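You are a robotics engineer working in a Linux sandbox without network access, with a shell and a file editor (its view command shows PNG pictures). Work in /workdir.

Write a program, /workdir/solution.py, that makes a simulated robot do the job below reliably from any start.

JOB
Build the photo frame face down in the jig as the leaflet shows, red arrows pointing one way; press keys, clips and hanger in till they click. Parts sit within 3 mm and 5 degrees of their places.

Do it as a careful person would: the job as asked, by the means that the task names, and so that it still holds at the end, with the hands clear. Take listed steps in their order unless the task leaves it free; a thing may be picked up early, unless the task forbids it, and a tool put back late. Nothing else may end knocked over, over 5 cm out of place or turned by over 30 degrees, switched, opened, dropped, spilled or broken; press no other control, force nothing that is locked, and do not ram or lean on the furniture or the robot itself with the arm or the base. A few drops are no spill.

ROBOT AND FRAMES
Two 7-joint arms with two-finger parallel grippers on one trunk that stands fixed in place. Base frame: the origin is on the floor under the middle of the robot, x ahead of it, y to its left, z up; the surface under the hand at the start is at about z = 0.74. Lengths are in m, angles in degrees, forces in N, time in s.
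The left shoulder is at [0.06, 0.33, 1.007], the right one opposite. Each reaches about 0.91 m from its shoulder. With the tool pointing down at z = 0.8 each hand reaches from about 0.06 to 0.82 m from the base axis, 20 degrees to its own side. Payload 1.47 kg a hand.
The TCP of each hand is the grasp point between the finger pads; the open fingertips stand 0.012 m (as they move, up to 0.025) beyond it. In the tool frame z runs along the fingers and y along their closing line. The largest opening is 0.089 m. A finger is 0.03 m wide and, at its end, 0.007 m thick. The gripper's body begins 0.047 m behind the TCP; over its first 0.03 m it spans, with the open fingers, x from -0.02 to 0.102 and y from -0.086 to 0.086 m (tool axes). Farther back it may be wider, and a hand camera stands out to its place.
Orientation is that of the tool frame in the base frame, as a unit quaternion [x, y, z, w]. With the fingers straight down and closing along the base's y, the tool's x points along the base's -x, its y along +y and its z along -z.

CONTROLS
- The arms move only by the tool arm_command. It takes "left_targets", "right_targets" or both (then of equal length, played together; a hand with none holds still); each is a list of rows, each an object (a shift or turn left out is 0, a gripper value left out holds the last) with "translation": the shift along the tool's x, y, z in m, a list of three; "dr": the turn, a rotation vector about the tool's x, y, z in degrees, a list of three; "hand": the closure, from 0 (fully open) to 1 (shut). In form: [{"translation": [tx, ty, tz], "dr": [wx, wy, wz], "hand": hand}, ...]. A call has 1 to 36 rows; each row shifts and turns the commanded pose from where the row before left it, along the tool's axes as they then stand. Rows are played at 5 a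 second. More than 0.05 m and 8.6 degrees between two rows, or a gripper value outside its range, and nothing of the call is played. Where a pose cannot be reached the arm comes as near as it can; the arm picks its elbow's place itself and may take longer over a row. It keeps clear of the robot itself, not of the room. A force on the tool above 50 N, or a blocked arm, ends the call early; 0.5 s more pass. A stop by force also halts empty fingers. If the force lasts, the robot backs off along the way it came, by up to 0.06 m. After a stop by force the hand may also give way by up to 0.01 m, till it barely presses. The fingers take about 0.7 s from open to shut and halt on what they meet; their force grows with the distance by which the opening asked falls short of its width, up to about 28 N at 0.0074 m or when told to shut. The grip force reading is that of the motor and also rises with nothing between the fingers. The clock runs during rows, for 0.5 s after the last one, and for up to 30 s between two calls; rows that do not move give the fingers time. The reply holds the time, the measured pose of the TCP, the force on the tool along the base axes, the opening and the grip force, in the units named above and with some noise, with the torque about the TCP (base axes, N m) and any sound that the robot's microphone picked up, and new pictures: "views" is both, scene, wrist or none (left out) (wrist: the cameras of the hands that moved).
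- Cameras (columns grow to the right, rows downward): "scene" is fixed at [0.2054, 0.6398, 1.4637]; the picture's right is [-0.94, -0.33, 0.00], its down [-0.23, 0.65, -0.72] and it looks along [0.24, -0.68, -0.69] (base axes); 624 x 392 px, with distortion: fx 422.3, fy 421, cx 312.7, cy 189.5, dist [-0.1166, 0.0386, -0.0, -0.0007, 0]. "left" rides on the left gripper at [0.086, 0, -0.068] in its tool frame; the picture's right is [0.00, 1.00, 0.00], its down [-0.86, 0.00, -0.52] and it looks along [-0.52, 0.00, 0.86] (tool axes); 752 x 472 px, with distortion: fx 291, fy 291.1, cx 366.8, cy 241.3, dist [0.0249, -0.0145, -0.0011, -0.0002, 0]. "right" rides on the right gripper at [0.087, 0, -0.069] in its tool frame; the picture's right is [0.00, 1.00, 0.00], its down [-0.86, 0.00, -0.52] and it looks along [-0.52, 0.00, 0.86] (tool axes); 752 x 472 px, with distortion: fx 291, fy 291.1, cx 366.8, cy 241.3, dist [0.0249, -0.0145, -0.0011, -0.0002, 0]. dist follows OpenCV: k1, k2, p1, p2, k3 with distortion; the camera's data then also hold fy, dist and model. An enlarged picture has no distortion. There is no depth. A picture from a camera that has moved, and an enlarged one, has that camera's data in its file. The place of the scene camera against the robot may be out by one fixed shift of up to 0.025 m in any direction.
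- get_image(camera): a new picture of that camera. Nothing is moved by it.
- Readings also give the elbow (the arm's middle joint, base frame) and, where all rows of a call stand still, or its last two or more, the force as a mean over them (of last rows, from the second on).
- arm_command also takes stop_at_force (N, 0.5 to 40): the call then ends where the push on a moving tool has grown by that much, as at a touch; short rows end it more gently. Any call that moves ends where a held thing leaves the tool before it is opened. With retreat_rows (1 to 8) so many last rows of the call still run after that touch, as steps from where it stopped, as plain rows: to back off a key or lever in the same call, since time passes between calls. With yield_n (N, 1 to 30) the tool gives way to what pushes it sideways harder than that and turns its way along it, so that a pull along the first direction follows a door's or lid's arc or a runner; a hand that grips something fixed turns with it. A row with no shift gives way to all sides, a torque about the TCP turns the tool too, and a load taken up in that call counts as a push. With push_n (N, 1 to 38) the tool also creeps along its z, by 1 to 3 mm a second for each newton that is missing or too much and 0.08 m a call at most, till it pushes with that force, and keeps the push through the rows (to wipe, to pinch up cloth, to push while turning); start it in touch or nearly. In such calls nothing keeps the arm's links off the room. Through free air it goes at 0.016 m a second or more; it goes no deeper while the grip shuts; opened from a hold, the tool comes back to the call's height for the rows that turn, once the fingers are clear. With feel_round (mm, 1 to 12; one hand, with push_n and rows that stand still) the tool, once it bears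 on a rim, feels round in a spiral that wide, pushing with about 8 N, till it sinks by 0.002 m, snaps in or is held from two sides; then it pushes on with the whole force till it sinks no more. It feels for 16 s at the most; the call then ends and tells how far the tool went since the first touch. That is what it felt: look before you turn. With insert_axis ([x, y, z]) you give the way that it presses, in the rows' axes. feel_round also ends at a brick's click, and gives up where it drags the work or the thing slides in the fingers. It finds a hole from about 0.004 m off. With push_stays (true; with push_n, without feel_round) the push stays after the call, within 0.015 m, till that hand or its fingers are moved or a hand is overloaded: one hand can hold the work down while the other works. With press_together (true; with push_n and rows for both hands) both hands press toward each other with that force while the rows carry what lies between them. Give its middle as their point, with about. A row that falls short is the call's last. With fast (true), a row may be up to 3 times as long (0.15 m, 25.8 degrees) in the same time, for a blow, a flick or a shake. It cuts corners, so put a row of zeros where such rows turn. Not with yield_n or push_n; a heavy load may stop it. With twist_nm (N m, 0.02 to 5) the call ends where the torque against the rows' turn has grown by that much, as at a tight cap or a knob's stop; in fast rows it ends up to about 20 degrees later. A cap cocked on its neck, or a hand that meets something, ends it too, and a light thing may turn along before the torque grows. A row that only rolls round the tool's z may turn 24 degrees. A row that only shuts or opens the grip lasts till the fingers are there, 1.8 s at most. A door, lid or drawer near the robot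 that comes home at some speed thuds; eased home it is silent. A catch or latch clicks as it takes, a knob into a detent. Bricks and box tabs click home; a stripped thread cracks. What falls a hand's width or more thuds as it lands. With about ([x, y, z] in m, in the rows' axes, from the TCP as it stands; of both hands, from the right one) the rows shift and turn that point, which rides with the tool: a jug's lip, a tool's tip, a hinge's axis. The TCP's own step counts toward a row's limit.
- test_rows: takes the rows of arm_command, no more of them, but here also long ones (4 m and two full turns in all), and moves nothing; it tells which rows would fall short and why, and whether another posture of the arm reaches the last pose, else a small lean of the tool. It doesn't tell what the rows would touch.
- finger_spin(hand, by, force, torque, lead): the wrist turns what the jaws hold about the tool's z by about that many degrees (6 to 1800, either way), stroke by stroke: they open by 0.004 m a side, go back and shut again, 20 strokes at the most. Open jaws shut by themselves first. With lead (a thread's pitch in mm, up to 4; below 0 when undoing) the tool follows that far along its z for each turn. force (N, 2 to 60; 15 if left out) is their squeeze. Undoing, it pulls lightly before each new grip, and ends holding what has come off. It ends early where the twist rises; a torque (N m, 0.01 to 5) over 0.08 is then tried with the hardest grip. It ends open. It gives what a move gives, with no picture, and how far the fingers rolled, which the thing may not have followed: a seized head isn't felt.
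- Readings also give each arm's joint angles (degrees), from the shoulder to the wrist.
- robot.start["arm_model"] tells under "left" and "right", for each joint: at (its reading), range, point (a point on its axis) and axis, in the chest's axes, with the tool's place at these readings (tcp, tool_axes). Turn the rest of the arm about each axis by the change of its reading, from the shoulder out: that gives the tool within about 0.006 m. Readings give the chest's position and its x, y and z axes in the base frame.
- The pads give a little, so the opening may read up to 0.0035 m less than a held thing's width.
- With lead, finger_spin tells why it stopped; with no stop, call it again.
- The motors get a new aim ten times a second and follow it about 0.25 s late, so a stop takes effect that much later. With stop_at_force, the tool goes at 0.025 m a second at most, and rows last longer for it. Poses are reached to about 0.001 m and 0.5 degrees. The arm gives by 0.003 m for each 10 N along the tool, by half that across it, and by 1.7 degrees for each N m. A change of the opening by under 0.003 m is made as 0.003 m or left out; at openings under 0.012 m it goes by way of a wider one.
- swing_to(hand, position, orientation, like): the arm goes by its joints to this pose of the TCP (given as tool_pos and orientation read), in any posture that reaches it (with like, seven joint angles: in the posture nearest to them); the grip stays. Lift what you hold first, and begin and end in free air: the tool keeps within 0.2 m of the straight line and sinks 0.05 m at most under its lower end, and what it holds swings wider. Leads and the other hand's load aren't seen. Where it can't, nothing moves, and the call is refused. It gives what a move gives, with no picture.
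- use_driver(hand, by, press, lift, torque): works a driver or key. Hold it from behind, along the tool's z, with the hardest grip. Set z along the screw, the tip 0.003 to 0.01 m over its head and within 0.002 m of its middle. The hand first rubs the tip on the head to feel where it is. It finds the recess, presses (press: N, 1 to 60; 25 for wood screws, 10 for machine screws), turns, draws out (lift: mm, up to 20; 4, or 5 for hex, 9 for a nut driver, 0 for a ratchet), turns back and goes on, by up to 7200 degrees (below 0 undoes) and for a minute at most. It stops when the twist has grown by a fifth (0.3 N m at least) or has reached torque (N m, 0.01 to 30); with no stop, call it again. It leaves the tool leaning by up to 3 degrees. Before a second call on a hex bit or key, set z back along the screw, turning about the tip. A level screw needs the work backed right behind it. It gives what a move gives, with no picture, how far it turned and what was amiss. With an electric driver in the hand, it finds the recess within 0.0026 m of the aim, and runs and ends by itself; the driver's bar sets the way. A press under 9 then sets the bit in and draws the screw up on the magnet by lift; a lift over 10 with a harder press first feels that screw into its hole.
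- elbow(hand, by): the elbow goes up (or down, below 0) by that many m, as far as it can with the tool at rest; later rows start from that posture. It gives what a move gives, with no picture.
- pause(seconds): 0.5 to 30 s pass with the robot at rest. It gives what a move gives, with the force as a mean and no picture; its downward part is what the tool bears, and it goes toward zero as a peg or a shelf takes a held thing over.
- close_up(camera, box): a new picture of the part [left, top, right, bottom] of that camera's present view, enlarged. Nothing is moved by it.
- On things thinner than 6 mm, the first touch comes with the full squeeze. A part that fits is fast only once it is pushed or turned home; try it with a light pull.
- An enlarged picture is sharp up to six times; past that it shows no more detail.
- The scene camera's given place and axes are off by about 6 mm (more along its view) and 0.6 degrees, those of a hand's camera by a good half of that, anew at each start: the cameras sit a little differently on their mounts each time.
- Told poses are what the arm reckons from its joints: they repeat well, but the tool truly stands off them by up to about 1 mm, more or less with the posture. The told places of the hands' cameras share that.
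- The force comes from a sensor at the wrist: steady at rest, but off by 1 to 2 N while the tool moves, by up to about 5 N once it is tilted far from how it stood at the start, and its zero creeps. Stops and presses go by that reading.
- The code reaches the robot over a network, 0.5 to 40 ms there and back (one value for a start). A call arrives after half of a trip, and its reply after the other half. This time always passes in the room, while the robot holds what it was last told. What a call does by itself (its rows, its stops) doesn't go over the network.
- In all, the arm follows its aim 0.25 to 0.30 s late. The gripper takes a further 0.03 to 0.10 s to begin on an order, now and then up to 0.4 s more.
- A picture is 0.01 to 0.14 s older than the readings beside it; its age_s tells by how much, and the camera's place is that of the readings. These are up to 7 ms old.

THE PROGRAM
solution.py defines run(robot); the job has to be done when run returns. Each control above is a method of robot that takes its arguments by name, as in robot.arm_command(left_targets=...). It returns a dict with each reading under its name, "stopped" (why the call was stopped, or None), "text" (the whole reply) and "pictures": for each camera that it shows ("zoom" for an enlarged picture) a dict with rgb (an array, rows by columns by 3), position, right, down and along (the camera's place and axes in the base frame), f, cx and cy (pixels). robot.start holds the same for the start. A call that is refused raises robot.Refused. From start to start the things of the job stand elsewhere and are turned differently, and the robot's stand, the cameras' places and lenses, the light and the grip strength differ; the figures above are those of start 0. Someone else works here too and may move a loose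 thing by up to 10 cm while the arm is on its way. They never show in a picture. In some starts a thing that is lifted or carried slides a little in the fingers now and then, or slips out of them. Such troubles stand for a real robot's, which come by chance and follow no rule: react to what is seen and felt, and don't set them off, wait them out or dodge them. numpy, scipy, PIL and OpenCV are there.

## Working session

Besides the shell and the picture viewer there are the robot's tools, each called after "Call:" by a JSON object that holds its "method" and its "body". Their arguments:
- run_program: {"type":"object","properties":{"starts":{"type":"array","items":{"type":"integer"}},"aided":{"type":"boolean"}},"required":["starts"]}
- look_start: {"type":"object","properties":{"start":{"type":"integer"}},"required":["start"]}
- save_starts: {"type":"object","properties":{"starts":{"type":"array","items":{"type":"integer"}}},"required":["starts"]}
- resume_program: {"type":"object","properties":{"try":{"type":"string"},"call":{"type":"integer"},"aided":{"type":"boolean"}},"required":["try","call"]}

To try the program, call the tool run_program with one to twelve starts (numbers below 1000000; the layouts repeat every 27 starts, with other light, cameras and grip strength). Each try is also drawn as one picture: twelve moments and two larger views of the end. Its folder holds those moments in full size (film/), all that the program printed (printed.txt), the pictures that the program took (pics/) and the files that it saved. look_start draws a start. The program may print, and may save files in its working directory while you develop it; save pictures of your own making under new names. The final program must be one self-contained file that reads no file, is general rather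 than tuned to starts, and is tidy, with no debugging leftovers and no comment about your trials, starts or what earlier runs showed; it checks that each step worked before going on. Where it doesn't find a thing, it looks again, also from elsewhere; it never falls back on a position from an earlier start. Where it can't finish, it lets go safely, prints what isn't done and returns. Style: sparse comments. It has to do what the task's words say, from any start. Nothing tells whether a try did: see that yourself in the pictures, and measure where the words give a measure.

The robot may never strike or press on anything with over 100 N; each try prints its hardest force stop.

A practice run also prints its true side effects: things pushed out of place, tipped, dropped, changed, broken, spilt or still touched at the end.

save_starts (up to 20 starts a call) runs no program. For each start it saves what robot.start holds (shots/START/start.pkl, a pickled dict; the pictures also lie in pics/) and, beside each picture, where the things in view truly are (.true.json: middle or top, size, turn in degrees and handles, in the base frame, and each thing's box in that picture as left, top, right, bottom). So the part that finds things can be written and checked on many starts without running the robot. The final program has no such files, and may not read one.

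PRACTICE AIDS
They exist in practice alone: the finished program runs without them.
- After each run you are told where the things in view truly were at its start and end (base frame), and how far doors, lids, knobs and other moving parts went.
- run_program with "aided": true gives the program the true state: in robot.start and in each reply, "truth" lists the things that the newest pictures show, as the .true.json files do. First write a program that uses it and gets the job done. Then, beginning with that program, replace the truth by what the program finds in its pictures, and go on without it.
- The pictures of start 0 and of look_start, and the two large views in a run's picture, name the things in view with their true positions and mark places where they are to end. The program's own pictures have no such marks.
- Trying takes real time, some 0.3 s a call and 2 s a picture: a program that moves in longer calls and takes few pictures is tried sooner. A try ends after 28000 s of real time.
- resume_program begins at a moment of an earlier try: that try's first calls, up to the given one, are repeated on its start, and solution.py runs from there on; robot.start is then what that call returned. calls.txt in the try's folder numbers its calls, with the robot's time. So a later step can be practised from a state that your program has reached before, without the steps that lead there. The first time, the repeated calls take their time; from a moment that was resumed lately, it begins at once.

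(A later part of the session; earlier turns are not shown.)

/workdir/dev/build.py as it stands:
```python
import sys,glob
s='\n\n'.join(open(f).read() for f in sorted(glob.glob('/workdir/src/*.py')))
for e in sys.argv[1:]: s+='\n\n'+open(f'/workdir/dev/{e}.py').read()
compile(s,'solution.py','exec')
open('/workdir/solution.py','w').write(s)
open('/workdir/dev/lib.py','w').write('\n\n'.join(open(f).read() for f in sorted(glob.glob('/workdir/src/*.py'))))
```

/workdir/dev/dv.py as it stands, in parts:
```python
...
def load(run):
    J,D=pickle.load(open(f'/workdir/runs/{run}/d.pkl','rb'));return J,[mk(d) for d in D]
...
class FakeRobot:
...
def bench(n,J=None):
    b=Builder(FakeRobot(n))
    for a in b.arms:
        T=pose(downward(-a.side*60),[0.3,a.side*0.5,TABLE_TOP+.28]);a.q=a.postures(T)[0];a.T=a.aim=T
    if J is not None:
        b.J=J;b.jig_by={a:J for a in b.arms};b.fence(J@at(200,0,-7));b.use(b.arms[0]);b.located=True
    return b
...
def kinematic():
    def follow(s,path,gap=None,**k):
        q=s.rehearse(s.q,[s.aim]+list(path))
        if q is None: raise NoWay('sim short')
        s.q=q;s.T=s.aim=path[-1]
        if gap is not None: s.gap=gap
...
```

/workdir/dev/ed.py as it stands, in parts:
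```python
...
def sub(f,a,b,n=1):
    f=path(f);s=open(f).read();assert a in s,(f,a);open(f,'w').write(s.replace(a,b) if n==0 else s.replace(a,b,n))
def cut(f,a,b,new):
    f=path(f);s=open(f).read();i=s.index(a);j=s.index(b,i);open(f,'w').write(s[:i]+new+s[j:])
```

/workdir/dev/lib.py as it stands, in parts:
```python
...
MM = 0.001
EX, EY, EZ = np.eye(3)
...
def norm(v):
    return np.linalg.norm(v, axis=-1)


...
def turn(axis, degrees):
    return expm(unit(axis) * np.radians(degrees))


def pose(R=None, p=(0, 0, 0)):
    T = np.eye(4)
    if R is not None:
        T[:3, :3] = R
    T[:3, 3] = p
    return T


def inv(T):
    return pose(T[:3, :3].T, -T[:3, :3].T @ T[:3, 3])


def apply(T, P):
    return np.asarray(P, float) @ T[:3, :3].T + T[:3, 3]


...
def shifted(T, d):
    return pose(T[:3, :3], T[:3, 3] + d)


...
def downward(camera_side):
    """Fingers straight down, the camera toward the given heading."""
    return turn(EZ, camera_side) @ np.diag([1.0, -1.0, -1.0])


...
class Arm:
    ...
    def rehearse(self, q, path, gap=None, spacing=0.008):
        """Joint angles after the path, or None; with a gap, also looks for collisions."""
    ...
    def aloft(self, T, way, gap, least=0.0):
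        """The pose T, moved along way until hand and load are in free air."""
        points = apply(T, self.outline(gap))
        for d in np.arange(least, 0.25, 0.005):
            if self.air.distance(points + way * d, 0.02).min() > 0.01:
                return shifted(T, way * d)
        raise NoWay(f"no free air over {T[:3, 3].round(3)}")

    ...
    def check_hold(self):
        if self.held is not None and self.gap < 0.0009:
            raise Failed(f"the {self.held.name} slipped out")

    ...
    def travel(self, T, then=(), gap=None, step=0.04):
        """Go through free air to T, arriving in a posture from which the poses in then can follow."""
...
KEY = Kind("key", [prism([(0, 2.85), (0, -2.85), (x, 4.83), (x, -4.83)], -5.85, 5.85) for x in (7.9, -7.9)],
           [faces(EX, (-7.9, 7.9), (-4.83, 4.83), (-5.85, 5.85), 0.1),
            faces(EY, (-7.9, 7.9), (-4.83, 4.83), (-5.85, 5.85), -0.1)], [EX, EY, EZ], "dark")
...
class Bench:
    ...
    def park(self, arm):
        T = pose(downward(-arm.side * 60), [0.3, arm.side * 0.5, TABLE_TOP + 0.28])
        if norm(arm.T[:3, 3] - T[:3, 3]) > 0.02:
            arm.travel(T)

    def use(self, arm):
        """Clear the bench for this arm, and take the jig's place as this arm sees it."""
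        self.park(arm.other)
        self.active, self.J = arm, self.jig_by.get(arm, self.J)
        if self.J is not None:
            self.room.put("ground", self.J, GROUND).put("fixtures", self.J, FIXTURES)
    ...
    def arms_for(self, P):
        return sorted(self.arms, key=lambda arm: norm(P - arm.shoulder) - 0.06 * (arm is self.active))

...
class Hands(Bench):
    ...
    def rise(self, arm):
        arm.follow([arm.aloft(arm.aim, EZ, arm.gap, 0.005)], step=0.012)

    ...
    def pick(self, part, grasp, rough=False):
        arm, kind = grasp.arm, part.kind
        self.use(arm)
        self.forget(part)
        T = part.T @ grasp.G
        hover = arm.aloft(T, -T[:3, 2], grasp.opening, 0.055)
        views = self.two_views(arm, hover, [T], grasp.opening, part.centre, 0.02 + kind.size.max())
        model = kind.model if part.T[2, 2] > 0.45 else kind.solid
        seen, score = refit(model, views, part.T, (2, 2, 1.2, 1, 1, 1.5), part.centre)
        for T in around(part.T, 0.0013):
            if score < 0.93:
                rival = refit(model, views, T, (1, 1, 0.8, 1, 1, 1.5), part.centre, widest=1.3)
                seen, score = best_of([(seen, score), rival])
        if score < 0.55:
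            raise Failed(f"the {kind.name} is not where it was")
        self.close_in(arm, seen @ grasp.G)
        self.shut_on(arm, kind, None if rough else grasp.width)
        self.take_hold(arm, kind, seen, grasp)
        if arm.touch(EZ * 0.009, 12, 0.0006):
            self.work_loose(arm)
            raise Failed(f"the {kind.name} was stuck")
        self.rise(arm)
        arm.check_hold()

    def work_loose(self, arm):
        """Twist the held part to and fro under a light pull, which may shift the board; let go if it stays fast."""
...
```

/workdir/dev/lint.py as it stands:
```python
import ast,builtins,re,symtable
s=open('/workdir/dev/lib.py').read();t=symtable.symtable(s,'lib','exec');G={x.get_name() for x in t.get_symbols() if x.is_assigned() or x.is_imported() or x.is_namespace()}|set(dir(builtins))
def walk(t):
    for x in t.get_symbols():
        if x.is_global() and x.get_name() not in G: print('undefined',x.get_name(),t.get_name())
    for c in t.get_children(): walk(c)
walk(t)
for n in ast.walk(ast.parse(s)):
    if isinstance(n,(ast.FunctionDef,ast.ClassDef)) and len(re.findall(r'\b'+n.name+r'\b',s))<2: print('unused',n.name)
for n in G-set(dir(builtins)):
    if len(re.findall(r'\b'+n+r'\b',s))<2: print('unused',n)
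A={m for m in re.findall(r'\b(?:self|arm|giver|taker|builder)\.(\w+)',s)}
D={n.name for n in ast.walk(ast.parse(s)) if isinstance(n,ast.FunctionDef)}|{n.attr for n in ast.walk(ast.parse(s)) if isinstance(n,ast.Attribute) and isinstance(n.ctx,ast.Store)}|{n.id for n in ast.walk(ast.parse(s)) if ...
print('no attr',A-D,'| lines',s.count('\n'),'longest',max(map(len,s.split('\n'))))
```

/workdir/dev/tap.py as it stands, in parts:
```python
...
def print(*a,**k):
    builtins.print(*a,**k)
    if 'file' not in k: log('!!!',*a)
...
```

```bash
cd /workdir/dev && cat ed.py && python3 - <<'EOF'
from ed import *
sub('h_hands','''        self.rise(arm)
        arm.check_hold()

    def work_loose''','''        self.lift(arm)
        arm.check_hold()

    def lift(self, arm):
        """Raise the held part; from near the table's edge it is also brought straight inward."""
        up = arm.aloft(arm.aim, EZ, arm.gap, 0.005)
        way = -0.12 - apply(inv(self.J) @ up @ arm.in_hand, arm.held.middle)[0]
        inside, q = shifted(up, self.J[:3, 0] * way), arm.rehearse(arm.q, [arm.aim, up])
        free = way > 0.02 and q is not None and arm.rehearse(q, [up, inside], arm.gap) is not None
        arm.follow([up, inside] if free else [up], step=0.012)

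    def work_loose''')
EOF
cd /workdir && python3 dev/build.py tap && cat dev/s5.py | head -60; sed -n 1,80p dev/dv.py
```

```text
def path(f): return '/workdir/'+(f if '.' in f else f'src/{f}.py')
def sub(f,a,b,n=1):
    f=path(f);s=open(f).read();assert a in s,(f,a);open(f,'w').write(s.replace(a,b) if n==0 else s.replace(a,b,n))
def cut(f,a,b,new):
    f=path(f);s=open(f).read();i=s.index(a);j=s.index(b,i);open(f,'w').write(s[:i]+new+s[j:])
from dv import *
import sys,time
rng=np.random.default_rng(int(sys.argv[1]))
kinematic();fails=[];n=0;t0=time.time()
while time.time()-t0<240:
    J=pose(None,[rng.choice([.395,.445,.5,.595,.645]),rng.choice([-.032,0,.03]),.7485])
    b=bench(0,J);b.arms[0].robot.arms={a.name:a for a in b.arms}
    arm=b.arms[rng.integers(2)]
    ok=0
    for leg in range(3):
        for _ in range(30):
            P=apply(J,[rng.uniform(-.2,.15),rng.uniform(-.22,.0 if leg==2 else .45)*arm.side,0.03])
            T=pose(downward(rng.uniform(0,360))@turn(EY,rng.choice([0,0,20,-20,40,-40]))@turn(EX,rng.choice([0,0,0,20,-20])),P)
            try: arm.travel(arm.aloft(T,EZ,.02),[T],.02);ok+=1;break
            except NoWay: pass
    if not ok: continue
    n+=1;q=arm.q.copy();T=arm.T.copy()
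    try: b.park(arm)
    except NoWay: fails.append((J,arm.name,q,T));print(n,arm.name,q,T[:3,3],T[:3,2],flush=True)
print(n,len(fails));pickle.dump(fails,open(f'/tmp/s5_{sys.argv[1]}.pkl','wb'))
import sys,pickle;sys.path.insert(0,'/workdir/dev')
from lib import *
from scipy.optimize import least_squares
np.set_printoptions(precision=2,suppress=True,linewidth=200)
def mk(d):
    v=View.__new__(View);v.blockers=None;v.__dict__.update(d);return v
def load(run):
    J,D=pickle.load(open(f'/workdir/runs/{run}/d.pkl','rb'));return J,[mk(d) for d in D]
def grid(ims,cols=3,out='/tmp/m.png',scale=1):
    ims=[cv2.resize(i,None,fx=scale,fy=scale,interpolation=cv2.INTER_AREA) for i in ims]
    h=max(i.shape[0] for i in ims);w=max(i.shape[1] for i in ims)
    ims=[np.pad(i,((0,h-i.shape[0]),(0,w-i.shape[1]),(0,0))) for i in ims]
    while len(ims)%cols: ims.append(ims[0]*0)
    cv2.imwrite(out,np.vstack([np.hstack(ims[k:k+cols]) for k in range(0,len(ims),cols)])[...,::-1])
def draw(v,model=None,T=None,im=None,col=(255,0,0),gamma=1):
    im=((v.rgb/255.)**gamma*255).astype('u1') if im is None else im
    if model is not None:
        for u in visible_outline(model,v,T)[1]: cv2.circle(im,tuple((u*8).round().astype(int)),8,col,-1,cv2.LINE_AA,3)
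    return im
def rect(v,O,a,b,ra,rb,ppm,tick=5,gamma=.8):
    A,B=np.meshgrid(np.arange(ra[0],ra[1],1/ppm),np.arange(rb[0],rb[1],1/ppm))
    im=sample(v.rgb,v.project(O+(A[...,None]*np.array(a)+B[...,None]*np.array(b))*MM));im=((im/255.)**gamma*255).astype('u1')
    o=im.copy()
    for t in range(int(np.ceil(ra[0]/tick))*tick,int(ra[1]),tick):
        x=int(round((t-ra[0])*ppm));cv2.line(o,(x,0),(x,2000),(0,255,255),1)
    for t in range(int(np.ceil(rb[0]/tick))*tick,int(rb[1]),tick):
        x=int(round((t-rb[0])*ppm));cv2.line(o,(0,x),(2000,x),(0,255,255),1)
    im=cv2.addWeighted(im,.75,o,.25,0)
    for t in range(int(np.ceil(ra[0]/tick/2))*tick*2,int(ra[1]),tick*2): cv2.putText(im,str(t),(int((t-ra[0])*ppm)+1,11),0,.4,(255,0,0),1)
    for t in range(int(np.ceil(rb[0]/tick/2))*tick*2,int(rb[1]),tick*2): cv2.putText(im,str(t),(0,int((t-rb[0])*ppm)-1),0,.4,(255,0,0),1)
    return im
def se3(x): return pose(expm(np.radians(x[3:6])),np.array(x[:3])*MM)
def pfit(make,x0,views,solid,reaches=(25,15,8,5,3,2),shade=None,prior=.3):
    x0=np.array(x0,float);n0=len(x0);x=np.r_[x0,np.zeros(2*len(views))]
    for reach in reaches:
        G=make(x[:n0]);W=np.vstack(G) if solid else np.reshape(G,(-1,3));O=[]
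        for k,v in enumerate(views):
            sh=v.C[:3,:2]@x[n0+2*k:n0+2*k+2]*MM;uv=v.project(W+sh)
            if solid:
                E=[];o=0;H=[]
                for P in G:
                    h=cv2.convexHull(uv[o:o+len(P)].astype('f4'),returnPoints=False)[:,0]+o;o+=len(P);E+=list(zip(h,np.roll(h,-1)));H.append(uv[h])
                E=np.array(E)
            else: E=np.arange(len(W)).reshape(-1,2)
            l=norm(uv[E[:,1]]-uv[E[:,0]])+1e-9;e=np.cumsum(l);at=np.arange(2,e[-1],5);j=np.searchsorted(e,at);s=(1-(e[j]-at)/l[j])[:,None]
            a,b=E[j].T;d=unit(uv[b]-uv[a]);n=np.c_[d[:,1],-d[:,0]];u=v.project(W[a]+s*(W[b]-W[a])+sh);ok=v.shows(u)
            if solid:
                for h in H:
                    d=np.roll(h,-1,0)-h;N=np.c_[d[:,1],-d[:,0]];ok&=((u+1.5*n)@N.T-np.sum(h*N,1)).max(1)>0
            if not ok.any(): continue
            o,st=find_edges(v,u[ok],n[ok],reach,shade);O.append((k,v,a[ok],b[ok],s[ok],u[ok]+o[:,None]*n[ok],n[ok],st))
        def f(x):
            G=make(x[:n0]);W=np.vstack(G) if solid else np.reshape(G,(-1,3))
            return np.concatenate([np.sum((v.project(W[a]+s*(W[b]-W[a])+v.C[:3,:2]@x[n0+2*k:n0+2*k+2]*MM)-o)*n,1)*st for k,v,a,b,s,o,n,st in O]+[np.tile(x[n0:]*1.0,60),(x[:n0]-x0)*prior])
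        r=least_squares(f,x,loss='cauchy',f_scale=max(reach/4,.6),max_nfev=15);x=r.x
    print('med',np.median(abs(r.fun)).round(2),'shifts',abs(x[n0:]).max().round(2));return x[:n0]
import glob
class Run:
    def __init__(s,name):
        s.dir=glob.glob(f'/workdir/runs/{name}')[-1];s.name=s.dir.split('/')[-1];s.extra,s.D,s.true=pickle.load(open(s.dir+'/d.pkl','rb'))
        s.files=sorted((f for f in glob.glob(s.dir+'/pics/*.png') if '/000_' not in f),key=lambda f:int(f.split('/')[-1].split('_')[0]))
    def view(s,i):
        d=s.D[i];v=View(dict(d['pic'],rgb=cv2.imread(s.files[d['index']])[...,::-1]),d['C'],d['tool'],d['gap'])
        class A: pass
        a=A();a.room=Boxes();a.room.named=d['room'];a.gap=d['gap'];a.other=A();a.other.T,a.other.gap=d['other'];v.d=d;a.held=None
        a.blockers=lambda:a.room.without().put('hand',a.other.T,hand_blocks(a.other.gap))
        return Arm.hide_robot(a,v)
    def tagged(s,tag): return [i for i,d in enumerate(s.D) if d.get('tag')==tag]
def runs(pat): return [Run(f.split('/')[-1]) for f in sorted(glob.glob('/workdir/runs/'+pat))]
KINDS={k.name:k for k in RAILS+SHEETS+SMALL}
def getfit(r,n):
    if not hasattr(r,'F'): r.F=pickle.load(open(r.dir+'/f.pkl','rb'));r.byi={d['index']:i for i,d in enumerate(r.D)}
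    m,vi,bl,T,S,sc=r.F[n];model=KINDS[m].model if isinstance(m,str) else Wire(m);vs=[r.view(r.byi[i]) for i in vi]
    for v,b in zip(vs,bl): v.blockers=Boxes();v.blockers.named=b
    return model,vs,T,S,sc
def showfit(r,n,gamma=.6):
    model,vs,T,S,sc=getfit(r,n);return [draw(v,model,S,draw(v,model,T,col=(0,255,255),gamma=gamma)) for v in vs]
class FakeRobot:
    class Refused(Exception): pass
    def __init__(s,n=0): s.start=pickle.load(open(f'/workdir/shots/{n}/start.pkl','rb'))
```

```bash
cd /workdir/dev && sed -n 80,140p dv.py; cat > t2.py <<'EOF'
from dv import *
kinematic()
F=[]
for f in ('/tmp/s5_9.pkl','/tmp/s5_3.pkl'):
    try: F+=pickle.load(open(f,'rb'))
    except Exception as e: print(e)
for J,name,q,T in F:
    b=bench(0,J);b.arms[0].robot.arms={a.name:a for a in b.arms}
    arm=next(a for a in b.arms if a.name==name);arm.q=q.copy();arm.T=T.copy();arm.aim=T.copy();arm.gap=.02
    print(name,q,T[:3,3],T[:3,2])
    for d in ([0,0,.02],[0,0,.05],[0,0,.1],[.05,0,.02],[.1,0,.02],[.1,0,.1],[0,.1*arm.side,.02],[0,-.1*arm.side,.02]):
        S=shifted(T,d);print('  ',d,arm.rehearse(q,[T,S]) is not None,arm.rehearse(q,[T,S],.02,.008) is not None)
EOF
python3 t2.py
```

```text
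    def __init__(s,n=0): s.start=pickle.load(open(f'/workdir/shots/{n}/start.pkl','rb'))
def bench(n,J=None):
    b=Builder(FakeRobot(n))
    for a in b.arms:
        T=pose(downward(-a.side*60),[0.3,a.side*0.5,TABLE_TOP+.28]);a.q=a.postures(T)[0];a.T=a.aim=T
    if J is not None:
        b.J=J;b.jig_by={a:J for a in b.arms};b.fence(J@at(200,0,-7));b.use(b.arms[0]);b.located=True
    return b
def jig_of(n):
    from truth import truth
    g=[t for t in truth(n) if t['name']=='small glass pane'][0]['centre'];return pose(None,[g[0]-.085,g[1]+.215,.7485])
def kinematic():
    def follow(s,path,gap=None,**k):
        q=s.rehearse(s.q,[s.aim]+list(path))
        if q is None: raise NoWay('sim short')
        s.q=q;s.T=s.aim=path[-1]
        if gap is not None: s.gap=gap
    Arm.follow=lambda s,path,gap=None,step=0,**k:follow(s,path,gap)
    Arm.rest=lambda s,*a:None
    def swing_to(r,hand,position,like,orientation):
        return {hand+'_tool_pos':position,hand+'_orientation':orientation,hand+'_joint angles':like,hand+'_wrist_force':[0,0,0],hand+'_wrist_torque':[0,0,0],hand+'_finger_gap':r.arms[hand].gap,'stopped':None}
    FakeRobot.swing_to=swing_to;Arm.share=Arm.read
def kbench(n):
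    kinematic();b=bench(n,jig_of(n));b.arms[0].robot.arms={a.name:a for a in b.arms};return b
right [-132.43   46.08   83.25  171.91 -120.14    6.81 -144.69] [ 0.35 -0.3   0.82] [ 0.55  0.33 -0.77]
   [0, 0, 0.02] True True
   [0, 0, 0.05] True True
   [0, 0, 0.1] False False
   [0.05, 0, 0.02] True True
   [0.1, 0, 0.02] True True
   [0.1, 0, 0.1] True True
   [0, -0.1, 0.02] True True
   [0, 0.1, 0.02] True True
right [-135.9    40.04   84.66  162.97 -134.22    2.97 -118.15] [ 0.38 -0.39  0.82] [ 0.62  0.16 -0.77]
   [0, 0, 0.02] True True
   [0, 0, 0.05] True True
   [0, 0, 0.1] False False
   [0.05, 0, 0.02] True True
   [0.1, 0, 0.02] True True
   [0.1, 0, 0.1] True True
   [0, -0.1, 0.02] True True
   [0, 0.1, 0.02] True True
right [ 169.42    6.06 -128.76  157.12  -49.33   -1.79  -79.96] [ 0.34 -0.02  0.83] [ 0.39  0.27 -0.88]
   [0, 0, 0.02] False False
   [0, 0, 0.05] False False
   [0, 0, 0.1] False False
   [0.05, 0, 0.02] False False
   [0.1, 0, 0.02] True True
   [0.1, 0, 0.1] False False
   [0, -0.1, 0.02] False False
   [0, 0.1, 0.02] True True
right [144.86  35.77 -82.62 153.22  -8.92   2.36  74.31] [0.35 0.   0.83] [ 0.64  0.05 -0.77]
   [0, 0, 0.02] True True
   [0, 0, 0.05] True True
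   [0, 0, 0.1] True True
   [0.05, 0, 0.02] True True
   [0.1, 0, 0.02] True True
   [0.1, 0, 0.1] True True
   [0, -0.1, 0.02] True True
   [0, 0.1, 0.02] True True
```

```bash
cd /workdir/dev && cat > t2.py <<'EOF'
from dv import *
kinematic()
F=[]
for f in ('/tmp/s5_9.pkl','/tmp/s5_3.pkl'):
    F+=pickle.load(open(f,'rb'))
for J,name,q,T in F:
    print(name,q,T[:3,3],T[:3,2])
    for d in ([.05,0,0],[.1,0,0],[.15,0,0],[.2,0,0],[.1,0,.05],[0,.1,0],[.1,.1,0],[.1,.2,0]):
        b=bench(0,J);b.arms[0].robot.arms={a.name:a for a in b.arms}
        arm=next(a for a in b.arms if a.name==name);arm.q=q.copy();arm.T=T.copy();arm.aim=T.copy();arm.gap=.02
        S=shifted(T,np.array(d)*[1,-arm.side,1])
        if arm.rehearse(q,[T,S],.02,.008) is None: print('  ',d,'blocked');continue
        arm.follow([S])
        try: b.park(arm);print('  ',d,'ok')
        except NoWay: print('  ',d,'no')
EOF
python3 t2.py
```

```text
right [-132.43   46.08   83.25  171.91 -120.14    6.81 -144.69] [ 0.35 -0.3   0.82] [ 0.55  0.33 -0.77]
   [0.05, 0, 0] no
   [0.1, 0, 0] ok
   [0.15, 0, 0] ok
   [0.2, 0, 0] ok
   [0.1, 0, 0.05] no
   [0, 0.1, 0] ok
   [0.1, 0.1, 0] ok
   [0.1, 0.2, 0] blocked
right [-135.9    40.04   84.66  162.97 -134.22    2.97 -118.15] [ 0.38 -0.39  0.82] [ 0.62  0.16 -0.77]
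   [0.05, 0, 0] no
   [0.1, 0, 0] ok
   [0.15, 0, 0] ok
   [0.2, 0, 0] ok
   [0.1, 0, 0.05] ok
   [0, 0.1, 0] no
   [0.1, 0.1, 0] ok
   [0.1, 0.2, 0] ok
right [ 169.42    6.06 -128.76  157.12  -49.33   -1.79  -79.96] [ 0.34 -0.02  0.83] [ 0.39  0.27 -0.88]
   [0.05, 0, 0] no
   [0.1, 0, 0] ok
   [0.15, 0, 0] ok
   [0.2, 0, 0] ok
   [0.1, 0, 0.05] blocked
   [0, 0.1, 0] ok
   [0.1, 0.1, 0] ok
   [0.1, 0.2, 0] blocked
right [144.86  35.77 -82.62 153.22  -8.92   2.36  74.31] [0.35 0.   0.83] [ 0.64  0.05 -0.77]
   [0.05, 0, 0] no
   [0.1, 0, 0] ok
   [0.15, 0, 0] ok
   [0.2, 0, 0] ok
   [0.1, 0, 0.05] ok
   [0, 0.1, 0] ok
   [0.1, 0.1, 0] ok
   [0.1, 0.2, 0] ok
```

```bash
cd /workdir/dev && python3 - <<'EOF'
from ed import *
sub('g_bench','''        if norm(arm.T[:3, 3] - T[:3, 3]) > 0.02:
            arm.travel(T)
''','''        if norm(arm.T[:3, 3] - T[:3, 3]) > 0.02:
            try:
                arm.travel(T)
            except NoWay:
                # An arm that is folded up close to the trunk has to reach out first.
                arm.travel(shifted(arm.aim, EX * 0.12))
                arm.travel(T)
''')
EOF
cd .. && python3 dev/build.py tap && cd dev && cat > t2.py <<'EOF'
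from dv import *
kinematic()
F=[]
for f in ('/tmp/s5_9.pkl','/tmp/s5_3.pkl'):
    F+=pickle.load(open(f,'rb'))
for J,name,q,T in F:
    b=bench(0,J);b.arms[0].robot.arms={a.name:a for a in b.arms}
    arm=next(a for a in b.arms if a.name==name);arm.q=q.copy();arm.T=T.copy();arm.aim=T.copy();arm.gap=.02
    try: b.park(arm);print('ok',arm.q)
    except NoWay as e: print('no',e)
# inward lift, offline
import time
for jx in (.395,.445,.545,.645):
    J=pose(None,[jx,-.08,.7485]);b=bench(0,J);b.arms[0].robot.arms={a.name:a for a in b.arms};out=[]
    for x,y in ((-205,-380),(-205,-130),(-205,100),(-200,380),(-150,200),(-100,-300)):
        P=apply(J,[x*MM,y*MM,-.0085 if x<-180 else 0]);arm=b.arms_for(P)[0];b.use(arm)
        S=pose(turn(EZ,30),P);G=pose(downward(-arm.side*60-30),[0,0,.028]);T=S@G
        try: arm.held=None;arm.travel(arm.aloft(T,EZ,.02),[T],.02);arm.follow([T],.01)
        except NoWay: out.append('-');continue
        arm.held,arm.in_hand=KEY,inv(G);t=time.process_time();b.lift(arm)
        out.append(((apply(inv(J)@arm.T@arm.in_hand,KEY.middle)*1000).round().tolist(),round(time.process_time()-t,2)));arm.held=None
    print(jx,out)
EOF
python3 t2.py
```

```text
ok [-35.39 -36.75   0.   140.56  -0.01  76.19 -95.37]
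ok [-35.39 -36.75   0.   140.56  -0.01  76.19 -95.37]
ok [-35.39 -36.75   0.   140.56  -0.01  76.19 -95.37]
ok [-35.39 -36.75   0.   140.56  -0.01  76.19 -95.37]
0.395 ['-', '-', ([-205.0, 100.0, 47.0], 0.01), '-', ([-120.0, 200.0, 50.0], 0.01), ([-100.0, -300.0, 50.0], 0.0)]
0.445 [([-120.0, -380.0, 47.0], 0.01), '-', ([-205.0, 100.0, 47.0], 0.01), '-', ([-120.0, 200.0, 50.0], 0.01), ([-100.0, -300.0, 50.0], 0.0)]
0.545 [([-120.0, -380.0, 47.0], 0.01), ([-120.0, -130.0, 47.0], 0.01), ([-205.0, 100.0, 47.0], 0.01), ([-120.0, 380.0, 47.0], 0.01), ([-120.0, 200.0, 50.0], 0.01), ([-100.0, -300.0, 50.0], 0.0)]
0.645 [([-120.0, -380.0, 47.0], 0.01), ([-120.0, -130.0, 47.0], 0.01), ([-205.0, 100.0, 47.0], 0.01), ([-120.0, 380.0, 47.0], 0.01), ([-120.0, 200.0, 50.0], 0.01), ([-100.0, -300.0, 50.0], 0.0)]
```

```bash
cd /workdir/dev && python3 - <<'EOF'
from ed import *
cut('h_hands','    def lift(self, arm):','    def work_loose','''    def lift(self, arm):
        """Raise the held part; from near the table's edge it is also brought straight inward."""
        path = [arm.aloft(arm.aim, EZ, arm.gap, 0.005)]
        way = -0.12 - apply(inv(self.J) @ path[0] @ arm.in_hand, arm.held.middle)[0]
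        if way > 0.02:
            path.append(arm.aloft(shifted(path[0], self.J[:3, 0] * way), EZ, arm.gap))
            q = arm.rehearse(arm.q, [arm.aim, path[0]])
            if q is None or arm.rehearse(q, path, arm.gap, 0.004) is None:
                path.pop()
        arm.follow(path, step=0.012)

''')
EOF
cd .. && python3 dev/build.py tap && cd dev && python3 t2.py; cd .. && python3 dev/lint.py
```

```text
ok [-35.39 -36.75   0.   140.56  -0.01  76.19 -95.37]
ok [-35.39 -36.75   0.   140.56  -0.01  76.19 -95.37]
ok [-35.39 -36.75   0.   140.56  -0.01  76.19 -95.37]
ok [-35.39 -36.75   0.   140.56  -0.01  76.19 -95.37]
0.395 ['-', '-', ([-120.0, 100.0, 57.0], 0.01), '-', ([-120.0, 200.0, 50.0], 0.01), ([-100.0, -300.0, 50.0], 0.0)]
0.445 [([-120.0, -380.0, 47.0], 0.01), '-', ([-120.0, 100.0, 57.0], 0.01), '-', ([-120.0, 200.0, 50.0], 0.01), ([-100.0, -300.0, 50.0], 0.0)]
0.545 [([-120.0, -380.0, 47.0], 0.01), ([-120.0, -130.0, 47.0], 0.01), ([-120.0, 100.0, 57.0], 0.01), ([-120.0, 380.0, 47.0], 0.01), ([-120.0, 200.0, 50.0], 0.01), ([-100.0, -300.0, 50.0], 0.0)]
0.645 [([-120.0, -380.0, 47.0], 0.01), ([-120.0, -130.0, 47.0], 0.01), ([-120.0, 100.0, 57.0], 0.01), ([-120.0, 380.0, 47.0], 0.01), ([-120.0, 200.0, 50.0], 0.01), ([-100.0, -300.0, 50.0], 0.0)]
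unused run
unused run
no attr set() | lines 2675 longest 120
```

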